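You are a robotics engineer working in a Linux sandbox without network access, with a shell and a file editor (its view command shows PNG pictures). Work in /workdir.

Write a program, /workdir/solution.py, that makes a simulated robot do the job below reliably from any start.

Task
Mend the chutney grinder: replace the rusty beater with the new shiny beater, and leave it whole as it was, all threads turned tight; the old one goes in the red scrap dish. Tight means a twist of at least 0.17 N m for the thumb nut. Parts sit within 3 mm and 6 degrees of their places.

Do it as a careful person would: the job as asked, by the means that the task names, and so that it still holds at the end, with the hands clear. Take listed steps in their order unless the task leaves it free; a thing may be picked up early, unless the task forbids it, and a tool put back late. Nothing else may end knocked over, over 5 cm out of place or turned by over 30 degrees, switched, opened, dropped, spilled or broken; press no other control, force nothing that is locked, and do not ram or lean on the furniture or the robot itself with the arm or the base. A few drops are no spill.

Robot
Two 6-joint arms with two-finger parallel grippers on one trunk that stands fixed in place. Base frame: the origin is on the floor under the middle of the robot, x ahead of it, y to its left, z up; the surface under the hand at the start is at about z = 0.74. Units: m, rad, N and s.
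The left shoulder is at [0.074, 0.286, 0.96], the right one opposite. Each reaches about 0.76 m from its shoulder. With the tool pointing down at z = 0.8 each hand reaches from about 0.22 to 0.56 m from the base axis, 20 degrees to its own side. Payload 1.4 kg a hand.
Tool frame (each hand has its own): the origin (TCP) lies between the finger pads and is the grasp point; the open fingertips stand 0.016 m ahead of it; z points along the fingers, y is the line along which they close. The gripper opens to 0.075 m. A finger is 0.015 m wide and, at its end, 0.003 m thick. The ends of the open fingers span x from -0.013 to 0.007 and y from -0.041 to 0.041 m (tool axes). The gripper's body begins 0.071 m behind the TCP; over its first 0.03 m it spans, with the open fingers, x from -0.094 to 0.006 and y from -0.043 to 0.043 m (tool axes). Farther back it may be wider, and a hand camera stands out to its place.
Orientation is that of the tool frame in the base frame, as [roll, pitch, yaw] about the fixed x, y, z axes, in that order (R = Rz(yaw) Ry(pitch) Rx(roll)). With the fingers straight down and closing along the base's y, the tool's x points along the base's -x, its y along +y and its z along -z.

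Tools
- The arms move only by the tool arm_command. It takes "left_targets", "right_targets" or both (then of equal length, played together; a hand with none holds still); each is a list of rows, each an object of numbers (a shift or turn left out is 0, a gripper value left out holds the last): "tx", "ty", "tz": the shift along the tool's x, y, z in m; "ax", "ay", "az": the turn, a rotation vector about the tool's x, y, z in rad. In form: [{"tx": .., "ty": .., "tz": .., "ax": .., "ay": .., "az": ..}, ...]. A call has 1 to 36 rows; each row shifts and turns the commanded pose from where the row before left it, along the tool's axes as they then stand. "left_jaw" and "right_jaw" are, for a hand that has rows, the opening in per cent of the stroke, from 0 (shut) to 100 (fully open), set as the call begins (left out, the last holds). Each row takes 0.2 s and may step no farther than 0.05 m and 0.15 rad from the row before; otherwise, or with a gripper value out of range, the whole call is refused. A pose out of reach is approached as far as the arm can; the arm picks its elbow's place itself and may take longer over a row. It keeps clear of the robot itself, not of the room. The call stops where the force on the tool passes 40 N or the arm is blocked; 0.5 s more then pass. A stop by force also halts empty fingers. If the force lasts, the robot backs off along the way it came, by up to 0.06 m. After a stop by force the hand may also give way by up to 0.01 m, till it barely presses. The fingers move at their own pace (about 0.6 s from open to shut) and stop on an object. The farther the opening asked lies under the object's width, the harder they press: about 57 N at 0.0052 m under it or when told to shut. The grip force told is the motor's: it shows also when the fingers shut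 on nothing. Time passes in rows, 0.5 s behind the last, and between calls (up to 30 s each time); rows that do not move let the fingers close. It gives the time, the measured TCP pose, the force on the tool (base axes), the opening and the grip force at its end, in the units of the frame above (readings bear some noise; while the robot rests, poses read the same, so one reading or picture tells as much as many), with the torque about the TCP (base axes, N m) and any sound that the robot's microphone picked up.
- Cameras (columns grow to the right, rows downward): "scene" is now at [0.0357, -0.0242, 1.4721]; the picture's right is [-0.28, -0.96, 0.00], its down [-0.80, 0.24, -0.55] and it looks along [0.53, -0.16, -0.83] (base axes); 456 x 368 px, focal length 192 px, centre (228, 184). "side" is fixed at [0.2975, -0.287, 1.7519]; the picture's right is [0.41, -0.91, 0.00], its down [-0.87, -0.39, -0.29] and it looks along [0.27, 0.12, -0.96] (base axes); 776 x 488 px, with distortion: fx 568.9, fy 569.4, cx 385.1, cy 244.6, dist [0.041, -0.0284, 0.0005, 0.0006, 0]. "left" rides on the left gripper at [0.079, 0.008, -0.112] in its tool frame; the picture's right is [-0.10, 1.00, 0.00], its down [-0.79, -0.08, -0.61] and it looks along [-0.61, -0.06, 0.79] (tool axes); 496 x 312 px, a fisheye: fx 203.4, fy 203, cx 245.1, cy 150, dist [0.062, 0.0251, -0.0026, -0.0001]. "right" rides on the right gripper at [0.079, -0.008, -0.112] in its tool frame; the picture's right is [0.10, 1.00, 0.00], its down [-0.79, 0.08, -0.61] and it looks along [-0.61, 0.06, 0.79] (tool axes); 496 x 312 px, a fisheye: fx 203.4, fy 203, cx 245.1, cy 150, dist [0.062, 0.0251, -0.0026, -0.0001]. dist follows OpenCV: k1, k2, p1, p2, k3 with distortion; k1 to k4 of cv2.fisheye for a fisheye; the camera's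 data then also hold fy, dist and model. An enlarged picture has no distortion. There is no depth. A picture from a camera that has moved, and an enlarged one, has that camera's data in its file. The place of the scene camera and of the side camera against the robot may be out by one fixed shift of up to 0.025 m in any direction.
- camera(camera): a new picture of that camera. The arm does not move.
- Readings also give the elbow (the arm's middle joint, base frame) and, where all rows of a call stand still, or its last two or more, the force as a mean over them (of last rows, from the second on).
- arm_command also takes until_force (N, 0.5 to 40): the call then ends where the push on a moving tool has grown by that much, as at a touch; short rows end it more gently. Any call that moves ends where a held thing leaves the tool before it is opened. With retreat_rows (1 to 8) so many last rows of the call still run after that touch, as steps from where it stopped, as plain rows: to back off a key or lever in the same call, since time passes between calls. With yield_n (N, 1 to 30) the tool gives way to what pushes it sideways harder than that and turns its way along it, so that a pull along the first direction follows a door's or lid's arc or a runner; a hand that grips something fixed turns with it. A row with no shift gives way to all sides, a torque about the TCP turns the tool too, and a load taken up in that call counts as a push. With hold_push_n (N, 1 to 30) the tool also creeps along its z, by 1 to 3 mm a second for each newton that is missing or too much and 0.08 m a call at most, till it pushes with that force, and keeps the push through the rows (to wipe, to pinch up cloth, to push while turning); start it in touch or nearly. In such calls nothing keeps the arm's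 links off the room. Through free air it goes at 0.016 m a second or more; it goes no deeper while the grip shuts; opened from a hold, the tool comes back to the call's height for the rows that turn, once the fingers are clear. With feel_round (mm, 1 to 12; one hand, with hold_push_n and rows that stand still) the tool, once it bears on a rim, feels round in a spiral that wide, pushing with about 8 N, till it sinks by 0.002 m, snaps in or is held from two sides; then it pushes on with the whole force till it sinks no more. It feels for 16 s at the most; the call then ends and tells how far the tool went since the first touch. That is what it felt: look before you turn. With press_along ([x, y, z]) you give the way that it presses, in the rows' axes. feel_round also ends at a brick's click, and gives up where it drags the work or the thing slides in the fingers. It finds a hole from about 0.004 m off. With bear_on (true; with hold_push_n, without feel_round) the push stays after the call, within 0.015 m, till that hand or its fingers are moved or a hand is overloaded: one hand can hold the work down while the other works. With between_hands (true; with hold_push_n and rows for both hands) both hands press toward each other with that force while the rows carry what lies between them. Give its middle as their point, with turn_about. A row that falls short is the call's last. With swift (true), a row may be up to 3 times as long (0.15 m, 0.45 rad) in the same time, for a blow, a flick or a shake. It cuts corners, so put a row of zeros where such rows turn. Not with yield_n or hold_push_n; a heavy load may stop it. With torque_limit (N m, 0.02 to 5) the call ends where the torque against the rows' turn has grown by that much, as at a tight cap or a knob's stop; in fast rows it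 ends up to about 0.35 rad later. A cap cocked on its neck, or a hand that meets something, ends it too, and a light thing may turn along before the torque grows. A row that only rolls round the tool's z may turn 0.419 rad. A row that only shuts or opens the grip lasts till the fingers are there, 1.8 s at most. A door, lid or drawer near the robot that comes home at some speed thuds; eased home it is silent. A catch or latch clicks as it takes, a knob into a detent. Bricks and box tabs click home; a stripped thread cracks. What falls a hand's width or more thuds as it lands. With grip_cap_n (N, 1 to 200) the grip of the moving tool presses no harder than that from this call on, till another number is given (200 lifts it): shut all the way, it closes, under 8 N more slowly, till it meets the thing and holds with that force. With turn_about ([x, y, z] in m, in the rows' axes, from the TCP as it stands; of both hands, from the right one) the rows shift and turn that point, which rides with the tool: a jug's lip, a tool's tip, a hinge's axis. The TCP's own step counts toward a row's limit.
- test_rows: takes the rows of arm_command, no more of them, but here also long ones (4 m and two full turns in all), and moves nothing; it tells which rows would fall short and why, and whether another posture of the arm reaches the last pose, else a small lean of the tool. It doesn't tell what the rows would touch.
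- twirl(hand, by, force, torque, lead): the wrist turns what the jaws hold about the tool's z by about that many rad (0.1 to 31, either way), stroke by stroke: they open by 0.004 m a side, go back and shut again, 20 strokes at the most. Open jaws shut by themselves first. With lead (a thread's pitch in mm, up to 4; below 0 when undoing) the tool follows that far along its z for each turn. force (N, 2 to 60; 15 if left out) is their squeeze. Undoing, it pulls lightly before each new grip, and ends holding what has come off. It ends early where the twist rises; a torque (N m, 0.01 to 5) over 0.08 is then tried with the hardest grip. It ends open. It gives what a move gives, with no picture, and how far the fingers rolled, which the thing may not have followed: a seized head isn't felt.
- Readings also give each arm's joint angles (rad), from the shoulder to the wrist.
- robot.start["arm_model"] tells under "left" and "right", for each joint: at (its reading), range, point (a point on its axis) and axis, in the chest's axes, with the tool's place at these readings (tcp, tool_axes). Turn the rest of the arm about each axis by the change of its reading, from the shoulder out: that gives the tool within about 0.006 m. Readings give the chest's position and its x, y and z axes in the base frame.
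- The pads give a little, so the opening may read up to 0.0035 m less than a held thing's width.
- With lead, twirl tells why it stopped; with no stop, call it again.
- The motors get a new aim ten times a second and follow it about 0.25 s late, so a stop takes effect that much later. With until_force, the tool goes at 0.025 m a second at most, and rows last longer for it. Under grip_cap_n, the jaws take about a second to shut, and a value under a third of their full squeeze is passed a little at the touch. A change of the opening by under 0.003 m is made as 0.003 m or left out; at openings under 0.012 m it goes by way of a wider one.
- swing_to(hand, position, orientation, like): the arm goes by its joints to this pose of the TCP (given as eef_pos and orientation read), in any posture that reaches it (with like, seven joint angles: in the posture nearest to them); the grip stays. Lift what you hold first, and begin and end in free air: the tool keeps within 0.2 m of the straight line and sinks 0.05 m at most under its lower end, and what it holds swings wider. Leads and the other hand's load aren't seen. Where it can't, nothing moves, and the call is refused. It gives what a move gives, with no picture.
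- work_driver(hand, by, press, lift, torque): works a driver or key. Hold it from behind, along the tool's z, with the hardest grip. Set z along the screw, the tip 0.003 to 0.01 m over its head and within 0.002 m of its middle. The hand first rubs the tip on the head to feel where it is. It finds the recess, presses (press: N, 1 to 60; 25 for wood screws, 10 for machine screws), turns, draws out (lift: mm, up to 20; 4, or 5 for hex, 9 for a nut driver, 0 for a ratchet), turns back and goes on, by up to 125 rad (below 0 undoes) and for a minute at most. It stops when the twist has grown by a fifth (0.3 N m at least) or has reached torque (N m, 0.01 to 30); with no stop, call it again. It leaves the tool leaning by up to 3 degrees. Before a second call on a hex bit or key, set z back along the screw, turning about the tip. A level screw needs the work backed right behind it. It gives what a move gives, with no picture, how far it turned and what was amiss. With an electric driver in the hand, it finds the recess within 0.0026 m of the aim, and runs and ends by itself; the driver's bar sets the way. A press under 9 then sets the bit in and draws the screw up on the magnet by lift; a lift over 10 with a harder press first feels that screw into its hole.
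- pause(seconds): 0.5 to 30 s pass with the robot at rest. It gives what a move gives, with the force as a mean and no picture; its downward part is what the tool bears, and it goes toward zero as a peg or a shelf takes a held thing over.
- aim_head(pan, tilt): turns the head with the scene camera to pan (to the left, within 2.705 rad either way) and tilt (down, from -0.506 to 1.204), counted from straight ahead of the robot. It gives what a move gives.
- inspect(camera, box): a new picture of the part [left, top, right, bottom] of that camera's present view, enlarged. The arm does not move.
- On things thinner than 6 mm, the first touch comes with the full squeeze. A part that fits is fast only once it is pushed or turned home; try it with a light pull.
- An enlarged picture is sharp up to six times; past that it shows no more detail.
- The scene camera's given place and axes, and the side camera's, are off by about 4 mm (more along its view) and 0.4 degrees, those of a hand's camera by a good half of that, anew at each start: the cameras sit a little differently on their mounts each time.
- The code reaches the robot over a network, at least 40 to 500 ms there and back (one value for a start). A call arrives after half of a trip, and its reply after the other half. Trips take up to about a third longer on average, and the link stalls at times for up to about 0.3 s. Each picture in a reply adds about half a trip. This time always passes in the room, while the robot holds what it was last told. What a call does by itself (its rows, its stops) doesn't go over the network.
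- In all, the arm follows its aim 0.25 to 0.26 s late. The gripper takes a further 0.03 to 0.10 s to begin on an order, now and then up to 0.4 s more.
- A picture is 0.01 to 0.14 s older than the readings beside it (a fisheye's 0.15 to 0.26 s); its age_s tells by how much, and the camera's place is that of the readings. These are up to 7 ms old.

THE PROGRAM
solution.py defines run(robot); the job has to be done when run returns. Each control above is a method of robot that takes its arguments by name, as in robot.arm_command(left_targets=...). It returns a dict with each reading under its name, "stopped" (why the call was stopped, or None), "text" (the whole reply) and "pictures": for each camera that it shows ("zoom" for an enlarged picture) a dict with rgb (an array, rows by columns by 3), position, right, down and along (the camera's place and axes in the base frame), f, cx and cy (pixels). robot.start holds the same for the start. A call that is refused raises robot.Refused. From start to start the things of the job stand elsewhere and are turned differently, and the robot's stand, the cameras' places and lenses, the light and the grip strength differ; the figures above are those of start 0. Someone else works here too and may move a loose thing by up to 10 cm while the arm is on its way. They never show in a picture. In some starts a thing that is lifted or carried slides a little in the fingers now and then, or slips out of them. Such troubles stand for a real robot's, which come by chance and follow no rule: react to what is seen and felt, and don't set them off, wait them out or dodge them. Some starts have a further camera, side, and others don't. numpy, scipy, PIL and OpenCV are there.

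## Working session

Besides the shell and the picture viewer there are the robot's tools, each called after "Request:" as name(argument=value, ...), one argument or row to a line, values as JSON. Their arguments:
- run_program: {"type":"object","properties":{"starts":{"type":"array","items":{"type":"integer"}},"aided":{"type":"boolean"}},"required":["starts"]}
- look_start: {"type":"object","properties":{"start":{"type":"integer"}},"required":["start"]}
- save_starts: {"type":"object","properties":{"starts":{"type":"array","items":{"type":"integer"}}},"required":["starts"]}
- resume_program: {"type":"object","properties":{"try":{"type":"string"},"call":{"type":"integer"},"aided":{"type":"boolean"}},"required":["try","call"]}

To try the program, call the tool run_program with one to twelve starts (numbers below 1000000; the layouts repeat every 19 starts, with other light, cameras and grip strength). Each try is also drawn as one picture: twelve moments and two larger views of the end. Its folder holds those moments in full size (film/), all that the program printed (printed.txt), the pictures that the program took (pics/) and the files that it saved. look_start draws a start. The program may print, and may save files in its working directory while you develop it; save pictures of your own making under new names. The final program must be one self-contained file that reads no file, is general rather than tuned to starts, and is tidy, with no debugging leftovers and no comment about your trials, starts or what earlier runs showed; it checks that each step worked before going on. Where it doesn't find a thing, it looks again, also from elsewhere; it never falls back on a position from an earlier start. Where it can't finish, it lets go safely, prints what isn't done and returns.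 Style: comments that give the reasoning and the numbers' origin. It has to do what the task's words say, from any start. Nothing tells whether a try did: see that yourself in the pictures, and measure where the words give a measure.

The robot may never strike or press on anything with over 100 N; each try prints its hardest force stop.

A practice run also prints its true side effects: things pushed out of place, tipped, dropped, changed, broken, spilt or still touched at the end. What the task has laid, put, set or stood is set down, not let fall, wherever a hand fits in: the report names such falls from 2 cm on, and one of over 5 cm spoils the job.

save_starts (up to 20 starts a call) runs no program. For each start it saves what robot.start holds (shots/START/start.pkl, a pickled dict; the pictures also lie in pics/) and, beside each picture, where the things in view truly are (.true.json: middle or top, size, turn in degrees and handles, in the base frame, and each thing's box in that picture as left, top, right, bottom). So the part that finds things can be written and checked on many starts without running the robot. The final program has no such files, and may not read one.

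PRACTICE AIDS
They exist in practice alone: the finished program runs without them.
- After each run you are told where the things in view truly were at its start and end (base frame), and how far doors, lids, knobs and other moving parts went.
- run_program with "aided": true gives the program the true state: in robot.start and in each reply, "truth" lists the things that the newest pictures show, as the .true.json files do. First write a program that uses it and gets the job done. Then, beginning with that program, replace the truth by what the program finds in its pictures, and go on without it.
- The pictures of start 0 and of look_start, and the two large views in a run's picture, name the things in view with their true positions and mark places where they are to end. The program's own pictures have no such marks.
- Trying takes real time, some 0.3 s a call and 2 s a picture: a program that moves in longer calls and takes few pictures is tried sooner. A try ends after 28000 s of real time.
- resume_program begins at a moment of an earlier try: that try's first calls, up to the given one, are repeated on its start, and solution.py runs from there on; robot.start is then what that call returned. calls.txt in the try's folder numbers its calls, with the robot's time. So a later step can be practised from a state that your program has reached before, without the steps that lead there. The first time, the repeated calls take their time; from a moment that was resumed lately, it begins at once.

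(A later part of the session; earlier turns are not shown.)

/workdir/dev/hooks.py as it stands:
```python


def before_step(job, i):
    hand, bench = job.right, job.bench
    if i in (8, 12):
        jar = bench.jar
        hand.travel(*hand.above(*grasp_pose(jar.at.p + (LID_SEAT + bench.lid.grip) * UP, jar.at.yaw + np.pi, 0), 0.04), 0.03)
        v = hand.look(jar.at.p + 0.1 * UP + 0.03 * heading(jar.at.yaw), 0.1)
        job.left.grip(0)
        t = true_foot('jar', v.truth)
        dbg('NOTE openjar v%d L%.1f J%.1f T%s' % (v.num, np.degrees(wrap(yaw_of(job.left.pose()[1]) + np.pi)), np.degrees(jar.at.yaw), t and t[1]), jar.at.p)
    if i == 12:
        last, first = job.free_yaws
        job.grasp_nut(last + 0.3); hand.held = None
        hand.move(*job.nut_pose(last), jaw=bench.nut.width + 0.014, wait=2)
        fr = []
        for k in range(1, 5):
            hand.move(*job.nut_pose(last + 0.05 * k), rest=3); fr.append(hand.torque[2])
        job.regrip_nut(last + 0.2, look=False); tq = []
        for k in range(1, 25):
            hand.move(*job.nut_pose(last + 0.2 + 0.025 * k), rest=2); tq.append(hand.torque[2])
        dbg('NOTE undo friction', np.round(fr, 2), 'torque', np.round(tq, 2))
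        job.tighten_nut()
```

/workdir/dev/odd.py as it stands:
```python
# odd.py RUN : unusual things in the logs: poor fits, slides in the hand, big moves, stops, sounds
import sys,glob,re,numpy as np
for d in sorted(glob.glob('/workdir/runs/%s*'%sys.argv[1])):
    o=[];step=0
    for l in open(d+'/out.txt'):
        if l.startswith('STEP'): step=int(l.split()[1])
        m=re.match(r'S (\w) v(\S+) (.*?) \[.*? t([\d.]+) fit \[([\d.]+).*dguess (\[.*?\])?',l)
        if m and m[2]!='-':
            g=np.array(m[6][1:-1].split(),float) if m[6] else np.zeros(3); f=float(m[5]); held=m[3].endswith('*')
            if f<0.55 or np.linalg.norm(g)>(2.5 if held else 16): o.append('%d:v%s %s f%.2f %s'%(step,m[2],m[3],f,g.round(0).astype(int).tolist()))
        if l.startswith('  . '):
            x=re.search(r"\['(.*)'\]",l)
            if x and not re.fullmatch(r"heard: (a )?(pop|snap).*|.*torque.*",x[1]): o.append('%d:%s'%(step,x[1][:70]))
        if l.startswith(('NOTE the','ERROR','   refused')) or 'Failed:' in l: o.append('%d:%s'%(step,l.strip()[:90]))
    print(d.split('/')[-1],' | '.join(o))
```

Request:
run_program(
  starts=[22,23,26,30,31,32,33,34,35,36,38,39],
  aided=true,
)

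```text
start 22: the program ran to its end; ended at 1108 s after 548 calls; force stops 0; side effects: none; picture: runs/045_start22/film.png
truly, at the start (base frame, m): chutney jar middle [0.502, 0.072, 0.795], turned -72.0 degrees; shiny beater middle [0.59, -0.095, 0.749], turned -92.0 degrees; thumb nut middle [0.495, 0.094, 0.827], turned -72.0 degrees; chutney jar lid middle [0.5, 0.078, 0.864], turned -72.0 degrees; rusty beater middle [0.495, 0.094, 0.799], turned -72.0 degrees; scrap dish top [0.733, -0.332, 0.744], turned 17.0 degrees; filter lid middle [0.373, 0.262, 0.753], turned -90.0 degrees; filter pot middle [0.473, 0.257, 0.775], turned -90.0 degrees; pressing disc middle [0.378, 0.362, 0.769], turned -90.0 degrees; brass tray middle [0.448, -0.333, 0.748], turned -90.0 degrees; pierced cup middle [0.473, 0.362, 0.773], turned -90.0 degrees
truly, at the end (base frame, m): chutney jar middle [0.496, 0.07, 0.795], turned -73.0 degrees; shiny beater middle [0.49, 0.092, 0.799], turned 107.0 degrees; sealing collar middle [0.49, 0.092, 0.813], turned -73.0 degrees; thumb nut middle [0.489, 0.092, 0.827], turned 6.0 degrees; chutney jar lid middle [0.494, 0.076, 0.864], turned -73.0 degrees; rusty beater middle [0.74, -0.331, 0.753], turned 88.0 degrees; scrap dish top [0.733, -0.332, 0.744], turned 17.0 degrees; pressing disc middle [0.378, 0.362, 0.769], turned -90.0 degrees; filter lid middle [0.373, 0.262, 0.753], turned -90.0 degrees; brass tray middle [0.448, -0.333, 0.748], turned -90.0 degrees; filter pot middle [0.473, 0.257, 0.775], turned -90.0 degrees; pierced cup middle [0.473, 0.362, 0.773], turned -90.0 degrees; red gift box right inner wall middle [0.443, 0.568, 0.741], turned to 0.0 degrees (shut 90.0, open 0.0); red gift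 box right wall top middle [0.443, 0.605, 0.741], turned to 0.0 degrees (shut 90.0, open 0.0); red gift box right front ear middle [0.354, 0.655, 0.741], turned to -0.0 degrees (shut 90.0, open 0.0)
truly, parts that move: red gift box right inner wall turns from 90 (shut) to 0 (open) degrees: 0 at the start, 0 to 0 on the way, 0 at the end; red gift box right wall top turns from 90 (shut) to 0 (open) degrees: 0 at the start, 0 to 0 on the way, 0 at the end; red gift box right front ear turns from 90 (shut) to 0 (open) degrees: -0 at the start, -0 to -0 on the way, -0 at the end; red gift box right outer wall turns from 90 (shut) to 0 (open) degrees: -0 at the start, -0 to -0 on the way, -0 at the end
done

start 23: the program ran to its end; ended at 982 s after 544 calls; force stops 0; side effects: none; picture: runs/045_start23/film.png
truly, at the start (base frame, m): chutney jar middle [0.486, 0.043, 0.795], turned -110.0 degrees; shiny beater middle [0.602, -0.151, 0.749], turned 86.0 degrees; thumb nut middle [0.494, 0.064, 0.827], turned -110.0 degrees; chutney jar lid middle [0.488, 0.048, 0.864], turned -110.0 degrees; rusty beater middle [0.494, 0.064, 0.799], turned -110.0 degrees; scrap dish top [0.714, -0.282, 0.744], turned 40.0 degrees; pressing disc middle [0.328, 0.362, 0.769], turned -90.0 degrees; pierced cup middle [0.423, 0.362, 0.773], turned -90.0 degrees; red gift box right inner wall middle [0.393, 0.568, 0.741], turned to 0.0 degrees (shut 90.0, open 0.0); filter lid middle [0.323, 0.262, 0.753], turned -90.0 degrees; red gift box right wall top middle [0.393, 0.605, 0.741], turned to 0.0 degrees (shut 90.0, open 0.0); red gift box right front ear middle [0.304, 0.655, 0.741], turned to -0.0 degrees (shut 90.0, open 0.0); brass tray middle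 [0.398, -0.333, 0.748], turned -90.0 degrees; filter pot middle [0.423, 0.257, 0.775], turned -90.0 degrees; red gift box right outer wall middle [0.393, 0.642, 0.741], turned to -0.0 degrees (shut 90.0, open 0.0); red gift box right back ear middle [0.482, 0.655, 0.741], turned to 0.0 degrees (shut 90.0, open 0.0)
truly, at the end (base frame, m): chutney jar middle [0.484, 0.038, 0.795], turned -111.0 degrees; shiny beater middle [0.493, 0.06, 0.799], turned -109.0 degrees; thumb nut middle [0.493, 0.06, 0.827], turned -22.0 degrees; chutney jar lid middle [0.487, 0.044, 0.864], turned -110.0 degrees; rusty beater middle [0.725, -0.278, 0.753], turned 92.0 degrees; scrap dish top [0.715, -0.282, 0.744], turned 40.0 degrees; pressing disc middle [0.328, 0.362, 0.769], turned -90.0 degrees; filter lid middle [0.323, 0.262, 0.753], turned -90.0 degrees; pierced cup middle [0.423, 0.362, 0.773], turned -90.0 degrees; filter pot middle [0.423, 0.257, 0.775], turned -90.0 degrees; brass tray middle [0.398, -0.333, 0.748], turned -90.0 degrees; red gift box right inner wall middle [0.393, 0.568, 0.741], turned to 0.0 degrees (shut 90.0, open 0.0); red gift box right wall top middle [0.393, 0.605, 0.741], turned to 0.0 degrees (shut 90.0, open 0.0); red gift box right front ear middle [0.304, 0.655, 0.741], turned to -0.0 degrees (shut 90.0, open 0.0); napkin middle [0.632, 0.313, 0.758], its own corners [[0.551, 0.354, 0.741], [0.606, 0.26, 0.741], [0.758, 0.276, 0.741], [0.608, 0.364, 0.747]], 20% lying open; red gift box right outer wall middle [0.393, 0.642, 0.741], turned to -0.0 degrees (shut 90.0, open 0.0)
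truly, parts that move: red gift box right inner wall turns from 90 (shut) to 0 (open) degrees: 0 at the start, 0 to 0 on the way, 0 at the end; red gift box right wall top turns from 90 (shut) to 0 (open) degrees: 0 at the start, 0 to 0 on the way, 0 at the end; red gift box right front ear turns from 90 (shut) to 0 (open) degrees: -0 at the start, -0 to -0 on the way, -0 at the end; red gift box right outer wall turns from 90 (shut) to 0 (open) degrees: -0 at the start, -0 to -0 on the way, -0 at the end; red gift box right back ear turns from 90 (shut) to 0 (open) degrees: 0 at the start, 0 to 0 on the way, 0 at the end
done

start 26: the program ran to its end; ended at 924 s after 506 calls; force stops 0; side effects: none; picture: runs/045_start26/film.png
truly, at the start (base frame, m): chutney jar middle [0.436, 0.049, 0.795], turned -81.0 degrees; shiny beater middle [0.624, -0.203, 0.749], turned 135.0 degrees; sealing collar middle [0.433, 0.072, 0.813], turned -81.0 degrees; thumb nut middle [0.433, 0.072, 0.827], turned -81.0 degrees; chutney jar lid middle [0.435, 0.055, 0.864], turned -81.0 degrees; rusty beater middle [0.433, 0.072, 0.799], turned -81.0 degrees; scrap dish top [0.683, -0.388, 0.744], turned -86.0 degrees; filter lid middle [0.323, 0.262, 0.753], turned -90.0 degrees; filter pot middle [0.423, 0.257, 0.775], turned -90.0 degrees; pressing disc middle [0.328, 0.362, 0.769], turned -90.0 degrees; brass tray middle [0.398, -0.333, 0.748], turned -90.0 degrees; pierced cup middle [0.423, 0.362, 0.773], turned -90.0 degrees; napkin middle [0.632, 0.313, 0.758], its own corners [[0.551, 0.354, 0.741], [0.606, 0.26, 0.741], [0.758, 0.276, 0.741], [0.608, 0.364, 0.747]], 20% lying open
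truly, at the end (base frame, m): chutney jar middle [0.437, 0.043, 0.795], turned -82.0 degrees; shiny beater middle [0.434, 0.067, 0.799], turned -80.0 degrees; sealing collar middle [0.434, 0.066, 0.813], turned -140.0 degrees; thumb nut middle [0.433, 0.066, 0.827], turned 6.0 degrees; chutney jar lid middle [0.436, 0.049, 0.864], turned -82.0 degrees; rusty beater middle [0.686, -0.387, 0.753], turned 82.0 degrees; scrap dish top [0.684, -0.388, 0.744], turned -86.0 degrees; pressing disc middle [0.328, 0.362, 0.769], turned -90.0 degrees; filter lid middle [0.323, 0.262, 0.753], turned -90.0 degrees; pierced cup middle [0.423, 0.362, 0.773], turned -90.0 degrees; filter pot middle [0.423, 0.257, 0.775], turned -90.0 degrees; brass tray middle [0.398, -0.333, 0.748], turned -90.0 degrees; red gift box right inner wall middle [0.393, 0.568, 0.741], turned to 0.0 degrees (shut 90.0, open 0.0); red gift box right wall top middle [0.393, 0.605, 0.741], turned to 0.0 degrees (shut 90.0, open 0.0); red gift box right front ear middle [0.304, 0.655, 0.741], turned to -0.0 degrees (shut 90.0, open 0.0); napkin middle [0.632, 0.313, 0.758], its own corners [[0.551, 0.354, 0.741], [0.606, 0.26, 0.741], [0.758, 0.276, 0.741], [0.608, 0.364, 0.747]], 20% lying open
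truly, parts that move: red gift box right inner wall turns from 90 (shut) to 0 (open) degrees: 0 at the start, 0 to 0 on the way, 0 at the end; red gift box right wall top turns from 90 (shut) to 0 (open) degrees: 0 at the start, 0 to 0 on the way, 0 at the end; red gift box right front ear turns from 90 (shut) to 0 (open) degrees: -0 at the start, -0 to -0 on the way, -0 at the end; red gift box right outer wall turns from 90 (shut) to 0 (open) degrees: -0 at the start, -0 to -0 on the way, -0 at the end
done

start 30: the program ran to its end; ended at 1181 s after 593 calls; force stops 0; side effects: none; picture: runs/045_start30/film.png
truly, at the start (base frame, m): chutney jar middle [0.506, 0.057, 0.795], turned -54.0 degrees; shiny beater middle [0.732, -0.286, 0.749], turned 52.0 degrees; thumb nut middle [0.492, 0.076, 0.827], turned -54.0 degrees; chutney jar lid middle [0.502, 0.062, 0.864], turned -54.0 degrees; rusty beater middle [0.492, 0.076, 0.799], turned -54.0 degrees; scrap dish top [0.6, -0.393, 0.744], turned -96.0 degrees; filter lid middle [0.323, 0.262, 0.753], turned -90.0 degrees; filter pot middle [0.423, 0.257, 0.775], turned -90.0 degrees; brass tray middle [0.398, -0.333, 0.748], turned -90.0 degrees; pressing disc middle [0.328, 0.362, 0.769], turned -90.0 degrees; pierced cup middle [0.423, 0.362, 0.773], turned -90.0 degrees; leaflet middle [0.714, 0.01, 0.889], turned -89.0 degrees
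truly, at the end (base frame, m): chutney jar middle [0.504, 0.052, 0.795], turned -56.0 degrees; shiny beater middle [0.492, 0.072, 0.799], turned -55.0 degrees; sealing collar middle [0.491, 0.072, 0.813], turned -71.0 degrees; thumb nut middle [0.491, 0.071, 0.827], turned 22.0 degrees; chutney jar lid middle [0.501, 0.057, 0.864], turned -56.0 degrees; rusty beater middle [0.601, -0.393, 0.753], turned 85.0 degrees; scrap dish top [0.602, -0.393, 0.744], turned -96.0 degrees; pressing disc middle [0.328, 0.362, 0.769], turned -90.0 degrees; filter lid middle [0.323, 0.262, 0.753], turned -90.0 degrees; filter pot middle [0.423, 0.257, 0.775], turned -90.0 degrees; brass tray middle [0.398, -0.333, 0.748], turned -90.0 degrees; pierced cup middle [0.423, 0.362, 0.773], turned -90.0 degrees; red gift box right inner wall middle [0.393, 0.568, 0.741], turned to 0.0 degrees (shut 90.0, open 0.0); red scrap dish middle [0.602, -0.393, 0.751], turned -96.0 degrees; red gift box right wall top middle [0.393, 0.605, 0.741], turned to 0.0 degrees (shut 90.0, open 0.0); napkin middle [0.632, 0.313, 0.758], its own corners [[0.551, 0.354, 0.741], [0.606, 0.26, 0.741], [0.758, 0.276, 0.741], [0.608, 0.364, 0.747]], 20% lying open
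truly, parts that move: red gift box right inner wall turns from 90 (shut) to 0 (open) degrees: 0 at the start, 0 to 0 on the way, 0 at the end; red gift box right wall top turns from 90 (shut) to 0 (open) degrees: 0 at the start, 0 to 0 on the way, 0 at the end; red gift box right front ear turns from 90 (shut) to 0 (open) degrees: -0 at the start, -0 to -0 on the way, -0 at the end; red gift box right outer wall turns from 90 (shut) to 0 (open) degrees: -0 at the start, -0 to -0 on the way, -0 at the end
done

start 31: the program ran to its end; ended at 1148 s after 566 calls; force stops 0; side effects: none; picture: runs/045_start31/film.png
truly, at the start (base frame, m): chutney jar middle [0.489, 0.085, 0.795], turned -113.0 degrees; shiny beater middle [0.535, -0.14, 0.749], turned 9.0 degrees; thumb nut middle [0.498, 0.106, 0.827], turned -113.0 degrees; chutney jar lid middle [0.491, 0.091, 0.864], turned -113.0 degrees; rusty beater middle [0.498, 0.106, 0.799], turned -113.0 degrees; scrap dish top [0.713, -0.311, 0.744], turned -156.0 degrees; pressing disc middle [0.328, 0.362, 0.769], turned -90.0 degrees; pierced cup middle [0.423, 0.362, 0.773], turned -90.0 degrees; red gift box right inner wall middle [0.393, 0.568, 0.741], turned to 0.0 degrees (shut 90.0, open 0.0); red gift box right front ear middle [0.304, 0.655, 0.741], turned to -0.0 degrees (shut 90.0, open 0.0); red gift box right wall top middle [0.393, 0.605, 0.741], turned to 0.0 degrees (shut 90.0, open 0.0); filter lid middle [0.323, 0.262, 0.753], turned -90.0 degrees; red gift box right outer wall middle [0.393, 0.642, 0.741], turned to -0.0 degrees (shut 90.0, open 0.0); filter pot middle [0.423, 0.257, 0.775], turned -90.0 degrees; brass tray middle [0.398, -0.333, 0.748],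 turned -90.0 degrees; red gift box right back ear middle [0.482, 0.655, 0.741], turned to 0.0 degrees (shut 90.0, open 0.0)
truly, at the end (base frame, m): chutney jar middle [0.486, 0.08, 0.795], turned -112.0 degrees; shiny beater middle [0.495, 0.101, 0.799], turned 67.0 degrees; sealing collar middle [0.495, 0.102, 0.813], turned -93.0 degrees; thumb nut middle [0.495, 0.101, 0.827], turned -36.0 degrees; chutney jar lid middle [0.488, 0.086, 0.864], turned -114.0 degrees; rusty beater middle [0.715, -0.31, 0.753], turned 89.0 degrees; scrap dish top [0.713, -0.311, 0.744], turned -156.0 degrees; pressing disc middle [0.328, 0.362, 0.769], turned -90.0 degrees; filter lid middle [0.323, 0.262, 0.753], turned -90.0 degrees; filter pot middle [0.423, 0.257, 0.775], turned -90.0 degrees; pierced cup middle [0.423, 0.362, 0.773], turned -90.0 degrees; brass tray middle [0.398, -0.333, 0.748], turned -90.0 degrees; red gift box right inner wall middle [0.393, 0.568, 0.741], turned to 0.0 degrees (shut 90.0, open 0.0); red gift box right wall top middle [0.393, 0.605, 0.741], turned to 0.0 degrees (shut 90.0, open 0.0); napkin middle [0.632, 0.313, 0.758], its own corners [[0.551, 0.354, 0.741], [0.606, 0.26, 0.741], [0.758, 0.276, 0.741], [0.608, 0.364, 0.747]], 20% lying open; red gift box right outer wall middle [0.393, 0.642, 0.741], turned to -0.0 degrees (shut 90.0, open 0.0)
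truly, parts that move: red gift box right inner wall turns from 90 (shut) to 0 (open) degrees: 0 at the start, 0 to 0 on the way, 0 at the end; red gift box right front ear turns from 90 (shut) to 0 (open) degrees: -0 at the start, -0 to -0 on the way, -0 at the end; red gift box right wall top turns from 90 (shut) to 0 (open) degrees: 0 at the start, 0 to 0 on the way, 0 at the end; red gift box right outer wall turns from 90 (shut) to 0 (open) degrees: -0 at the start, -0 to -0 on the way, -0 at the end; red gift box right back ear turns from 90 (shut) to 0 (open) degrees: 0 at the start, 0 to 0 on the way, 0 at the end
done

start 32: the program ran to its end; ended at 1005 s after 512 calls; force stops 0; side effects: none; picture: runs/045_start32/film.png
truly, at the start (base frame, m): chutney jar middle [0.435, -0.058, 0.795], turned -107.0 degrees; shiny beater middle [0.61, -0.157, 0.749], turned 132.0 degrees; thumb nut middle [0.442, -0.035, 0.827], turned -107.0 degrees; chutney jar lid middle [0.437, -0.052, 0.864], turned -107.0 degrees; rusty beater middle [0.442, -0.036, 0.799], turned -107.0 degrees; scrap dish top [0.648, -0.331, 0.744], turned -73.0 degrees; filter lid middle [0.323, 0.262, 0.753], turned -90.0 degrees; brass tray middle [0.398, -0.333, 0.748], turned -90.0 degrees; filter pot middle [0.423, 0.257, 0.775], turned -90.0 degrees; pressing disc middle [0.328, 0.362, 0.769], turned -90.0 degrees; pierced cup middle [0.423, 0.362, 0.773], turned -90.0 degrees
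truly, at the end (base frame, m): chutney jar middle [0.435, -0.063, 0.795], turned -109.0 degrees; shiny beater middle [0.443, -0.041, 0.799], turned -108.0 degrees; sealing collar middle [0.443, -0.041, 0.813], turned -33.0 degrees; thumb nut middle [0.442, -0.041, 0.827], turned -31.0 degrees; chutney jar lid middle [0.437, -0.057, 0.864], turned -107.0 degrees; rusty beater middle [0.648, -0.33, 0.753], turned 87.0 degrees; scrap dish top [0.648, -0.331, 0.744], turned -73.0 degrees; pressing disc middle [0.328, 0.362, 0.769], turned -90.0 degrees; filter lid middle [0.323, 0.262, 0.753], turned -90.0 degrees; pierced cup middle [0.423, 0.362, 0.773], turned -90.0 degrees; brass tray middle [0.398, -0.333, 0.748], turned -90.0 degrees; filter pot middle [0.423, 0.257, 0.775], turned -90.0 degrees; red gift box right inner wall middle [0.393, 0.568, 0.741], turned to 0.0 degrees (shut 90.0, open 0.0); red gift box right wall top middle [0.393, 0.605, 0.741], turned to 0.0 degrees (shut 90.0, open 0.0); red gift box right front ear middle [0.304, 0.655, 0.741], turned to -0.0 degrees (shut 90.0, open 0.0); napkin middle [0.632, 0.313, 0.758], its own corners [[0.551, 0.354, 0.741], [0.606, 0.26, 0.741], [0.758, 0.276, 0.741], [0.608, 0.364, 0.747]], 20% lying open
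truly, parts that move: red gift box right inner wall turns from 90 (shut) to 0 (open) degrees: 0 at the start, 0 to 0 on the way, 0 at the end; red gift box right wall top turns from 90 (shut) to 0 (open) degrees: 0 at the start, 0 to 0 on the way, 0 at the end; red gift box right front ear turns from 90 (shut) to 0 (open) degrees: -0 at the start, -0 to -0 on the way, -0 at the end; red gift box right outer wall turns from 90 (shut) to 0 (open) degrees: -0 at the start, -0 to -0 on the way, -0 at the end
done

start 33: the program ran to its end; ended at 915 s after 513 calls; force stops 0; side effects: none; picture: runs/045_start33/film.png
truly, at the start (base frame, m): chutney jar middle [0.445, -0.038, 0.795], turned -71.0 degrees; shiny beater middle [0.609, -0.167, 0.749], turned 109.0 degrees; thumb nut middle [0.438, -0.016, 0.827], turned -71.0 degrees; chutney jar lid middle [0.443, -0.032, 0.864], turned -71.0 degrees; rusty beater middle [0.438, -0.016, 0.799], turned -71.0 degrees; scrap dish top [0.716, -0.322, 0.744], turned -118.0 degrees; filter lid middle [0.323, 0.262, 0.753], turned -90.0 degrees; brass tray middle [0.398, -0.333, 0.748], turned -90.0 degrees; filter pot middle [0.423, 0.257, 0.775], turned -90.0 degrees; pressing disc middle [0.328, 0.362, 0.769], turned -90.0 degrees; pierced cup middle [0.423, 0.362, 0.773], turned -90.0 degrees
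truly, at the end (base frame, m): chutney jar middle [0.447, -0.038, 0.795], turned -71.0 degrees; shiny beater middle [0.439, -0.017, 0.799], turned -71.0 degrees; sealing collar middle [0.44, -0.016, 0.813], turned -88.0 degrees; thumb nut middle [0.439, -0.017, 0.827], turned 17.0 degrees; chutney jar lid middle [0.445, -0.033, 0.864], turned -72.0 degrees; rusty beater middle [0.729, -0.319, 0.753], turned 89.0 degrees; scrap dish top [0.717, -0.322, 0.744], turned -118.0 degrees; pressing disc middle [0.328, 0.362, 0.769], turned -90.0 degrees; filter lid middle [0.323, 0.262, 0.753], turned -90.0 degrees; filter pot middle [0.423, 0.257, 0.775], turned -90.0 degrees; brass tray middle [0.398, -0.333, 0.748], turned -90.0 degrees; pierced cup middle [0.423, 0.362, 0.773], turned -90.0 degrees; red gift box right inner wall middle [0.393, 0.568, 0.741], turned to 0.0 degrees (shut 90.0, open 0.0); red gift box right wall top middle [0.393, 0.605, 0.741], turned to 0.0 degrees (shut 90.0, open 0.0); napkin middle [0.632, 0.313, 0.758], its own corners [[0.551, 0.354, 0.741], [0.606, 0.26, 0.741], [0.758, 0.276, 0.741], [0.608, 0.364, 0.747]], 20% lying open; red gift box right front ear middle [0.304, 0.655, 0.741], turned to -0.0 degrees (shut 90.0, open 0.0)
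truly, parts that move: red gift box right inner wall turns from 90 (shut) to 0 (open) degrees: 0 at the start, 0 to 0 on the way, 0 at the end; red gift box right wall top turns from 90 (shut) to 0 (open) degrees: 0 at the start, 0 to 0 on the way, 0 at the end; red gift box right front ear turns from 90 (shut) to 0 (open) degrees: -0 at the start, -0 to -0 on the way, -0 at the end; red gift box right outer wall turns from 90 (shut) to 0 (open) degrees: -0 at the start, -0 to -0 on the way, -0 at the end
done

start 34: the program ran to its end; ended at 934 s after 503 calls; force stops 0; side effects: none; picture: runs/045_start34/film.png
truly, at the start (base frame, m): chutney jar middle [0.406, -0.026, 0.795], turned -116.0 degrees; shiny beater middle [0.635, -0.156, 0.749], turned -130.0 degrees; sealing collar middle [0.416, -0.005, 0.813], turned -116.0 degrees; thumb nut middle [0.416, -0.005, 0.827], turned -116.0 degrees; chutney jar lid middle [0.409, -0.021, 0.864], turned -116.0 degrees; rusty beater middle [0.416, -0.005, 0.799], turned -116.0 degrees; scrap dish top [0.634, -0.379, 0.744], turned -114.0 degrees; pressing disc middle [0.328, 0.362, 0.769], turned -90.0 degrees; pierced cup middle [0.423, 0.362, 0.773], turned -90.0 degrees; filter lid middle [0.323, 0.262, 0.753], turned -90.0 degrees; red gift box right inner wall middle [0.393, 0.568, 0.741], turned to 0.0 degrees (shut 90.0, open 0.0); filter pot middle [0.423, 0.257, 0.775], turned -90.0 degrees; brass tray middle [0.398, -0.333, 0.748], turned -90.0 degrees; red gift box right wall top middle [0.393, 0.605, 0.741], turned to 0.0 degrees (shut 90.0, open 0.0); red gift box right front ear middle [0.304, 0.655, 0.741], turned to -0.0 degrees (shut 90.0, open 0.0); red gift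 box right outer wall middle [0.393, 0.642, 0.741], turned to -0.0 degrees (shut 90.0, open 0.0)
truly, at the end (base frame, m): chutney jar middle [0.405, -0.032, 0.795], turned -117.0 degrees; shiny beater middle [0.416, -0.011, 0.799], turned 64.0 degrees; sealing collar middle [0.415, -0.011, 0.813], turned -104.0 degrees; thumb nut middle [0.415, -0.011, 0.827], turned -52.0 degrees; chutney jar lid middle [0.408, -0.027, 0.864], turned -117.0 degrees; rusty beater middle [0.635, -0.377, 0.753], turned 82.0 degrees; scrap dish top [0.634, -0.379, 0.744], turned -114.0 degrees; pressing disc middle [0.328, 0.362, 0.769], turned -90.0 degrees; filter lid middle [0.323, 0.262, 0.753], turned -90.0 degrees; pierced cup middle [0.423, 0.362, 0.773], turned -90.0 degrees; filter pot middle [0.423, 0.257, 0.775], turned -90.0 degrees; brass tray middle [0.398, -0.333, 0.748], turned -90.0 degrees; red gift box right inner wall middle [0.393, 0.568, 0.741], turned to 0.0 degrees (shut 90.0, open 0.0); red gift box right wall top middle [0.393, 0.605, 0.741], turned to 0.0 degrees (shut 90.0, open 0.0); napkin middle [0.632, 0.313, 0.758], its own corners [[0.551, 0.354, 0.741], [0.606, 0.26, 0.741], [0.758, 0.276, 0.741], [0.608, 0.364, 0.747]], 20% lying open; red gift box right front ear middle [0.304, 0.655, 0.741], turned to -0.0 degrees (shut 90.0, open 0.0)
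truly, parts that move: red gift box right inner wall turns from 90 (shut) to 0 (open) degrees: 0 at the start, 0 to 0 on the way, 0 at the end; red gift box right wall top turns from 90 (shut) to 0 (open) degrees: 0 at the start, 0 to 0 on the way, 0 at the end; red gift box right front ear turns from 90 (shut) to 0 (open) degrees: -0 at the start, -0 to -0 on the way, -0 at the end; red gift box right outer wall turns from 90 (shut) to 0 (open) degrees: -0 at the start, -0 to -0 on the way, -0 at the end
done

start 35: the program ran to its end; ended at 1037 s after 513 calls; force stops 0; side effects: none; picture: runs/045_start35/film.png
truly, at the start (base frame, m): chutney jar middle [0.468, -0.048, 0.795], turned -32.0 degrees; shiny beater middle [0.591, -0.266, 0.749], turned 2.0 degrees; thumb nut middle [0.448, -0.036, 0.827], turned -32.0 degrees; chutney jar lid middle [0.463, -0.045, 0.864], turned -32.0 degrees; rusty beater middle [0.448, -0.036, 0.799], turned -32.0 degrees; scrap dish top [0.681, -0.388, 0.744], turned -97.0 degrees; pressing disc middle [0.328, 0.362, 0.769], turned -90.0 degrees; pierced cup middle [0.423, 0.362, 0.773], turned -90.0 degrees; filter lid middle [0.323, 0.262, 0.753], turned -90.0 degrees; filter pot middle [0.423, 0.257, 0.775], turned -90.0 degrees; red gift box right inner wall middle [0.393, 0.568, 0.741], turned to 0.0 degrees (shut 90.0, open 0.0); brass tray middle [0.398, -0.333, 0.748], turned -90.0 degrees; red gift box right wall top middle [0.393, 0.605, 0.741], turned to 0.0 degrees (shut 90.0, open 0.0); red gift box right front ear middle [0.304, 0.655, 0.741], turned to -0.0 degrees (shut 90.0, open 0.0); red gift box right outer wall middle [0.393, 0.642, 0.741], turned to -0.0 degrees (shut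 90.0, open 0.0); red gift box right back ear middle [0.482, 0.655, 0.741], turned to 0.0 degrees (shut 90.0, open 0.0)
truly, at the end (base frame, m): chutney jar middle [0.467, -0.053, 0.795], turned -36.0 degrees; shiny beater middle [0.448, -0.039, 0.799], turned 145.0 degrees; sealing collar middle [0.448, -0.039, 0.813], turned -53.0 degrees; thumb nut middle [0.448, -0.039, 0.827], turned 43.0 degrees; chutney jar lid middle [0.462, -0.049, 0.864], turned -35.0 degrees; rusty beater middle [0.682, -0.387, 0.753], turned 83.0 degrees; scrap dish top [0.681, -0.388, 0.744], turned -97.0 degrees; pressing disc middle [0.328, 0.362, 0.769], turned -90.0 degrees; filter lid middle [0.323, 0.262, 0.753], turned -90.0 degrees; brass tray middle [0.398, -0.333, 0.748], turned -90.0 degrees; filter pot middle [0.423, 0.257, 0.775], turned -90.0 degrees; pierced cup middle [0.423, 0.362, 0.773], turned -90.0 degrees; red gift box right inner wall middle [0.393, 0.568, 0.741], turned to 0.0 degrees (shut 90.0, open 0.0); red gift box right wall top middle [0.393, 0.605, 0.741], turned to 0.0 degrees (shut 90.0, open 0.0); napkin middle [0.632, 0.313, 0.758], its own corners [[0.551, 0.354, 0.741], [0.606, 0.26, 0.741], [0.758, 0.276, 0.741], [0.608, 0.364, 0.747]], 20% lying open; red gift box right front ear middle [0.304, 0.655, 0.741], turned to -0.0 degrees (shut 90.0, open 0.0)
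truly, parts that move: red gift box right inner wall turns from 90 (shut) to 0 (open) degrees: 0 at the start, 0 to 0 on the way, 0 at the end; red gift box right wall top turns from 90 (shut) to 0 (open) degrees: 0 at the start, 0 to 0 on the way, 0 at the end; red gift box right front ear turns from 90 (shut) to 0 (open) degrees: -0 at the start, -0 to -0 on the way, -0 at the end; red gift box right outer wall turns from 90 (shut) to 0 (open) degrees: -0 at the start, -0 to -0 on the way, -0 at the end; red gift box right back ear turns from 90 (shut) to 0 (open) degrees: 0 at the start, 0 to 0 on the way, 0 at the end
done

start 36: the program ran to its end; ended at 1028 s after 532 calls; force stops 0; side effects: none; picture: runs/045_start36/film.png
truly, at the start (base frame, m): chutney jar middle [0.42, -0.043, 0.795], turned -78.0 degrees; shiny beater middle [0.575, -0.145, 0.749], turned 70.0 degrees; sealing collar middle [0.415, -0.02, 0.813], turned -78.0 degrees; thumb nut middle [0.415, -0.02, 0.827], turned -78.0 degrees; chutney jar lid middle [0.418, -0.037, 0.864], turned -78.0 degrees; rusty beater middle [0.415, -0.02, 0.799], turned -78.0 degrees; scrap dish top [0.608, -0.334, 0.744], turned -71.0 degrees; brass tray middle [0.398, -0.333, 0.748], turned -90.0 degrees; filter lid middle [0.323, 0.262, 0.753], turned -90.0 degrees; filter pot middle [0.423, 0.257, 0.775], turned -90.0 degrees; pressing disc middle [0.328, 0.362, 0.769], turned -90.0 degrees; pierced cup middle [0.423, 0.362, 0.773], turned -90.0 degrees; red scrap dish middle [0.608, -0.334, 0.751], turned -71.0 degrees
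truly, at the end (base frame, m): chutney jar middle [0.42, -0.047, 0.795], turned -83.0 degrees; shiny beater middle [0.418, -0.023, 0.799], turned -82.0 degrees; sealing collar middle [0.417, -0.023, 0.813], turned -83.0 degrees; thumb nut middle [0.418, -0.024, 0.827], turned -87.0 degrees; chutney jar lid middle [0.42, -0.041, 0.864], turned -82.0 degrees; rusty beater middle [0.608, -0.334, 0.753], turned 87.0 degrees; scrap dish top [0.608, -0.334, 0.744], turned -71.0 degrees; pressing disc middle [0.328, 0.362, 0.769], turned -90.0 degrees; filter lid middle [0.323, 0.262, 0.753], turned -90.0 degrees; filter pot middle [0.423, 0.257, 0.775], turned -90.0 degrees; brass tray middle [0.398, -0.333, 0.748], turned -90.0 degrees; pierced cup middle [0.423, 0.362, 0.773], turned -90.0 degrees; red gift box right inner wall middle [0.393, 0.568, 0.741], turned to 0.0 degrees (shut 90.0, open 0.0); red gift box right wall top middle [0.393, 0.605, 0.741], turned to 0.0 degrees (shut 90.0, open 0.0); red scrap dish middle [0.608, -0.334, 0.751], turned -71.0 degrees; red gift box right front ear middle [0.304, 0.655, 0.741], turned to -0.0 degrees (shut 90.0, open 0.0)
truly, parts that move: red gift box right inner wall turns from 90 (shut) to 0 (open) degrees: 0 at the start, 0 to 0 on the way, 0 at the end; red gift box right wall top turns from 90 (shut) to 0 (open) degrees: 0 at the start, 0 to 0 on the way, 0 at the end; red gift box right front ear turns from 90 (shut) to 0 (open) degrees: -0 at the start, -0 to -0 on the way, -0 at the end; red gift box right outer wall turns from 90 (shut) to 0 (open) degrees: -0 at the start, -0 to -0 on the way, -0 at the end
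done

start 38: the program ran to its end; ended at 935 s after 510 calls; force stops 0; side effects: none; picture: runs/045_start38/film.png
truly, at the start (base frame, m): chutney jar middle [0.44, -0.092, 0.795], turned -46.0 degrees; shiny beater middle [0.64, -0.272, 0.749], turned -55.0 degrees; thumb nut middle [0.423, -0.076, 0.827], turned -46.0 degrees; chutney jar lid middle [0.435, -0.088, 0.864], turned -46.0 degrees; rusty beater middle [0.423, -0.076, 0.799], turned -46.0 degrees; scrap dish top [0.666, -0.438, 0.744], turned 180.0 degrees; filter lid middle [0.373, 0.162, 0.753], turned -90.0 degrees; filter pot middle [0.473, 0.157, 0.775], turned -90.0 degrees; brass tray middle [0.448, -0.433, 0.748], turned -90.0 degrees; pressing disc middle [0.378, 0.262, 0.769], turned -90.0 degrees; pierced cup middle [0.473, 0.262, 0.773], turned -90.0 degrees
truly, at the end (base frame, m): chutney jar middle [0.442, -0.094, 0.795], turned -47.0 degrees; shiny beater middle [0.426, -0.078, 0.799], turned 134.0 degrees; sealing collar middle [0.426, -0.077, 0.813], turned -60.0 degrees; thumb nut middle [0.426, -0.078, 0.827], turned 2.0 degrees; chutney jar lid middle [0.438, -0.09, 0.864], turned -47.0 degrees; rusty beater middle [0.669, -0.437, 0.753], turned 77.0 degrees; scrap dish top [0.666, -0.438, 0.744], turned 180.0 degrees; pressing disc middle [0.378, 0.262, 0.769], turned -90.0 degrees; filter lid middle [0.373, 0.162, 0.753], turned -90.0 degrees; pierced cup middle [0.473, 0.262, 0.773], turned -90.0 degrees; brass tray middle [0.448, -0.433, 0.748], turned -90.0 degrees; filter pot middle [0.473, 0.157, 0.775], turned -90.0 degrees; red gift box right inner wall middle [0.443, 0.468, 0.741], turned to 0.0 degrees (shut 90.0, open 0.0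); red gift box right wall top middle [0.443, 0.505, 0.741], turned to 0.0 degrees (shut 90.0, open 0.0); red gift box right front ear middle [0.354, 0.555, 0.741], turned to -0.0 degrees (shut 90.0, open 0.0); red gift box right outer wall middle [0.443, 0.542, 0.741], turned to -0.0 degrees (shut 90.0, open 0.0)
truly, parts that move: red gift box right inner wall turns from 90 (shut) to 0 (open) degrees: 0 at the start, 0 to 0 on the way, 0 at the end; red gift box right front ear turns from 90 (shut) to 0 (open) degrees: -0 at the start, -0 to -0 on the way, -0 at the end; red gift box right wall top turns from 90 (shut) to 0 (open) degrees: 0 at the start, 0 to 0 on the way, 0 at the end; red gift box right outer wall turns from 90 (shut) to 0 (open) degrees: -0 at the start, -0 to -0 on the way, -0 at the end; red gift box right back ear turns from 90 (shut) to 0 (open) degrees: 0 at the start, 0 to 0 on the way, 0 at the end
done

start 39: the program ran to its end; ended at 1085 s after 511 calls; force stops 0; side effects: none; picture: runs/045_start39/film.png
truly, at the start (base frame, m): chutney jar middle [0.365, -0.115, 0.795], turned -127.0 degrees; shiny beater middle [0.643, -0.143, 0.749], turned 112.0 degrees; sealing collar middle [0.379, -0.097, 0.813], turned -127.0 degrees; thumb nut middle [0.379, -0.097, 0.827], turned -127.0 degrees; chutney jar lid middle [0.369, -0.11, 0.864], turned -127.0 degrees; rusty beater middle [0.379, -0.097, 0.799], turned -127.0 degrees; scrap dish top [0.798, -0.351, 0.744], turned -158.0 degrees; filter lid middle [0.373, 0.212, 0.753], turned -90.0 degrees; brass tray middle [0.448, -0.383, 0.748], turned -90.0 degrees; filter pot middle [0.473, 0.207, 0.775], turned -90.0 degrees; pressing disc middle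 [0.378, 0.312, 0.769], turned -90.0 degrees; pierced cup middle [0.473, 0.312, 0.773], turned -90.0 degrees
truly, at the end (base frame, m): chutney jar middle [0.366, -0.116, 0.795], turned -129.0 degrees; shiny beater middle [0.381, -0.098, 0.799], turned -128.0 degrees; sealing collar middle [0.381, -0.098, 0.813], turned -144.0 degrees; thumb nut middle [0.381, -0.098, 0.827], turned -65.0 degrees; chutney jar lid middle [0.37, -0.111, 0.864], turned -129.0 degrees; rusty beater middle [0.803, -0.349, 0.753], turned 86.0 degrees; scrap dish top [0.798, -0.351, 0.744], turned -158.0 degrees; pressing disc middle [0.378, 0.312, 0.769], turned -90.0 degrees; filter lid middle [0.373, 0.212, 0.753], turned -90.0 degrees; pierced cup middle [0.473, 0.312, 0.773], turned -90.0 degrees; brass tray middle [0.448, -0.383, 0.748], turned -90.0 degrees; filter pot middle [0.473, 0.207, 0.775], turned -90.0 degrees; red gift box right inner wall middle [0.443, 0.518, 0.741], turned to 0.0 degrees (shut 90.0, open 0.0); red gift box right wall top middle [0.443, 0.555, 0.741], turned to 0.0 degrees (shut 90.0, open 0.0); red gift box right front ear middle [0.354, 0.605, 0.741], turned to -0.0 degrees (shut 90.0, open 0.0); red gift box right outer wall middle [0.443, 0.592, 0.741], turned to -0.0 degrees (shut 90.0, open 0.0)
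truly, parts that move: red gift box right inner wall turns from 90 (shut) to 0 (open) degrees: 0 at the start, 0 to 0 on the way, 0 at the end; red gift box right wall top turns from 90 (shut) to 0 (open) degrees: 0 at the start, 0 to 0 on the way, 0 at the end; red gift box right front ear turns from 90 (shut) to 0 (open) degrees: -0 at the start, -0 to -0 on the way, -0 at the end; red gift box right outer wall turns from 90 (shut) to 0 (open) degrees: -0 at the start, -0 to -0 on the way, -0 at the end
done
```

```bash
cd /workdir; python3 dev/odd.py 045 | cut -c1-700; grep -h "NOTE openjar" runs/045*/out.txt | cut -c14-45 | paste - - ; for d in runs/045*; do echo ${d: -2} $(grep -h "^twist\|NOTE undo" $d/out.txt | sed 's/  */ /g; s/0\./\./g' | cut -c1-200); done
```

```text
045_start22 
045_start23 6:v45 collar* f0.67 [2, 1, -1] | 7:v47 rusty beater f0.51 [0, 0, 1]
045_start26 
045_start30 1:v27 shiny beater* f0.65 [-3, 0, 1] | 7:NOTE the rusty beater slipped out of the fingers
045_start31 6:v47 collar* f0.72 [2, 0, -2] | 7:v51 rusty beater* f0.76 [2, -1, 0]
045_start32 3:v31 jar f0.64 [1, -16, 4] | 3:v32 jar f0.78 [-2, 18, -4]
045_start33 
045_start34 10:v59 thumb nut* f0.69 [-1, 2, -3]
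045_start35 
045_start36 7:v45 rusty beater f0.51 [1, -2, 2]
045_start38 6:v43 collar* f0.61 [2, 1, -1]
045_start39 4:v34 lid* f0.87 [2, -1, -6]
v52 L134.4 J135.0 T136.0 [ 0.413	v67 L134.4 J135.0 T136.0 [ 0.413
v52 L131.7 J132.6 T133.0 [ 0.412	v69 L131.7 J132.6 T132.0 [ 0.410
v50 L136.8 J135.9 T136.0 [ 0.410	v67 L137.3 J135.9 T137.0 [ 0.412
v54 L133.7 J133.7 T135.0 [ 0.414	v71 L133.7 J133.7 T135.0 [ 0.412
v54 L135.4 J134.7 T137.0 [ 0.417	v69 L135.4 J134.7 T137.0 [ 0.418
v50 L134.7 J134.1 T135.0 [ 0.415	v65 L134.4 J134.1 T134.0 [ 0.411
v50 L133.5 J134.0 T136.0 [ 0.416	v65 L133.2 J134.0 T136.0 [ 0.416
v50 L135.1 J134.7 T136.0 [ 0.414	v65 L134.9 J134.7 T136.0 [ 0.413
v50 L132.3 J132.7 T134.0 [ 0.414	v65 L132.0 J132.7 T133.0 [ 0.411
v50 L134.2 J134.8 T136.0 [ 0.414	v69 L133.7 J134.8 T135.0 [ 0.412
v50 L134.3 J133.5 T135.0 [ 0.414	v65 L133.8 J133.5 T134.0 [ 0.412
v50 L134.5 J134.1 T135.0 [ 0.410	v65 L134.2 J134.1 T135.0 [ 0.409
22 twist .32999999999999996 .03 NOTE undo friction [ .02 -.04 -.05 -.02] torque [-.16 -.29 -.23 -.23 -.16 -.17 -.13 -.15 -.14 -.12 -.11 -.11 -.12 -.1 -.11 -.01 -.06 -.06 -.07 -.07 -.05 -.05 -.06 -.11] twist .31000000000000005 .03
23 twist .31000000000000005 .03 NOTE undo friction [-.03 -.05 -.02 -.05] torque [-.13 -.04 -.12 -.15 -.15 -.15 -.17 -.15 -.18 -.09 -.15 -.09 -.1 -.07 -.11 -.2 -.11 -.1 -.07 -.07 -.08 -.09 -.03 -.03] twist .36000000000000004 .04
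26 twist .33 .06 NOTE undo friction [-.03 .01 -.03 -.03] torque [-.15 -.16 -.16 -.16 -.17 -.19 -.16 -.14 -.14 -.13 -.13 -.11 -.08 -.11 -.12 -.08 -.06 -.04 -.1 -.06 -.08 -.09 -.06 -.08] twist .35 .03
30 twist .32999999999999996 .02 NOTE undo friction [ . -.04 . -.03] torque [-.16 -.19 -.25 -.17 -.17 -.17 -.15 -.11 -.12 -.08 -.11 -.11 -.07 -.09 -.07 -.07 -.1 -.07 -.03 -.06 -.08 -.07 -.04 -.06] twist .33999999999999997 .07
31 twist .32 .05 NOTE undo friction [-.05 -.02 . -.06] torque [-.17 -.18 -.18 -.2 -.23 -.18 -.16 -.16 -.14 -.13 -.12 -.11 -.12 -.05 -.08 -.1 -.06 -.08 -.08 -.09 -.05 -.08 -.04 -.11] twist .33 .04
32 twist .31 .05 NOTE undo friction [ . -.02 -.04 -.02] torque [-.22 -.24 -.23 -.26 -.2 -.18 -.19 -.13 -.14 -.11 -.1 -.09 -.09 -.08 -.06 -.06 -.07 -.04 -.05 -.08 -.09 -.03 -.09 -.08] twist .34 .05
33 twist .35 .03 NOTE undo friction [ . -.04 -.02 -.01] torque [-.14 -.24 -.28 -.24 -.22 -.14 -.16 -.16 -.18 -.14 -.09 -.14 -.14 -.09 -.09 -.05 -.1 -.06 -.08 -.06 -.05 -.04 -.09 -.05] twist .31999999999999995 .03
34 twist .31 .05 NOTE undo friction [-.01 -.03 -.02 -.02] torque [-.12 -.14 -.19 -.16 -.16 -.14 -.17 -.16 -.19 -.16 -.2 -.24 -.16 -.18 -.12 -.11 -.09 -.06 -.08 -.09 -.07 -.09 -.09 -.11] twist .36 .05
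35 twist .33 .04 NOTE undo friction [-.01 -.01 -.03 -.02] torque [-.16 -.22 -.25 -.29 -.23 -.18 -.12 -.14 -.11 -.13 -.1 -.12 -.1 -.08 -.1 -.06 -.07 -.07 -.1 -.06 -.06 -.03 -.07 -.05] twist .33 .05
36 twist .32999999999999996 .03 NOTE undo friction [-.03 -.02 . -.02] torque [-.09 -.22 -.26 -.24 -.2 -.21 -.18 -.04 -.15 -.11 -.11 -.13 -.12 -.1 -.11 -.07 -.07 -.1 -.03 -.07 -.03 -.08 -.11 -.07] twist .35 .03
38 twist .32 .04 NOTE undo friction [-.02 -.04 -.03 . ] torque [-.14 -.21 -.25 -.19 -.18 -.17 -.14 -.17 -.11 -.1 -.11 -.12 -.08 -.06 -.05 -.07 -.1 -.06 -.05 -.09 -.06 -.05 -.07 -.07] twist .30000000000000004 .03
39 twist .35 .07 NOTE undo friction [-.01 -.01 -.03 -.01] torque [-.11 -.12 -.14 -.15 -.11 -.19 -.21 -.23 -.22 -.1 -.14 -.15 -.17 -.2 -.15 -.13 -.12 -.1 -.12 -.06 -.03 -.1 -.11 -.09] twist .35 .06
```

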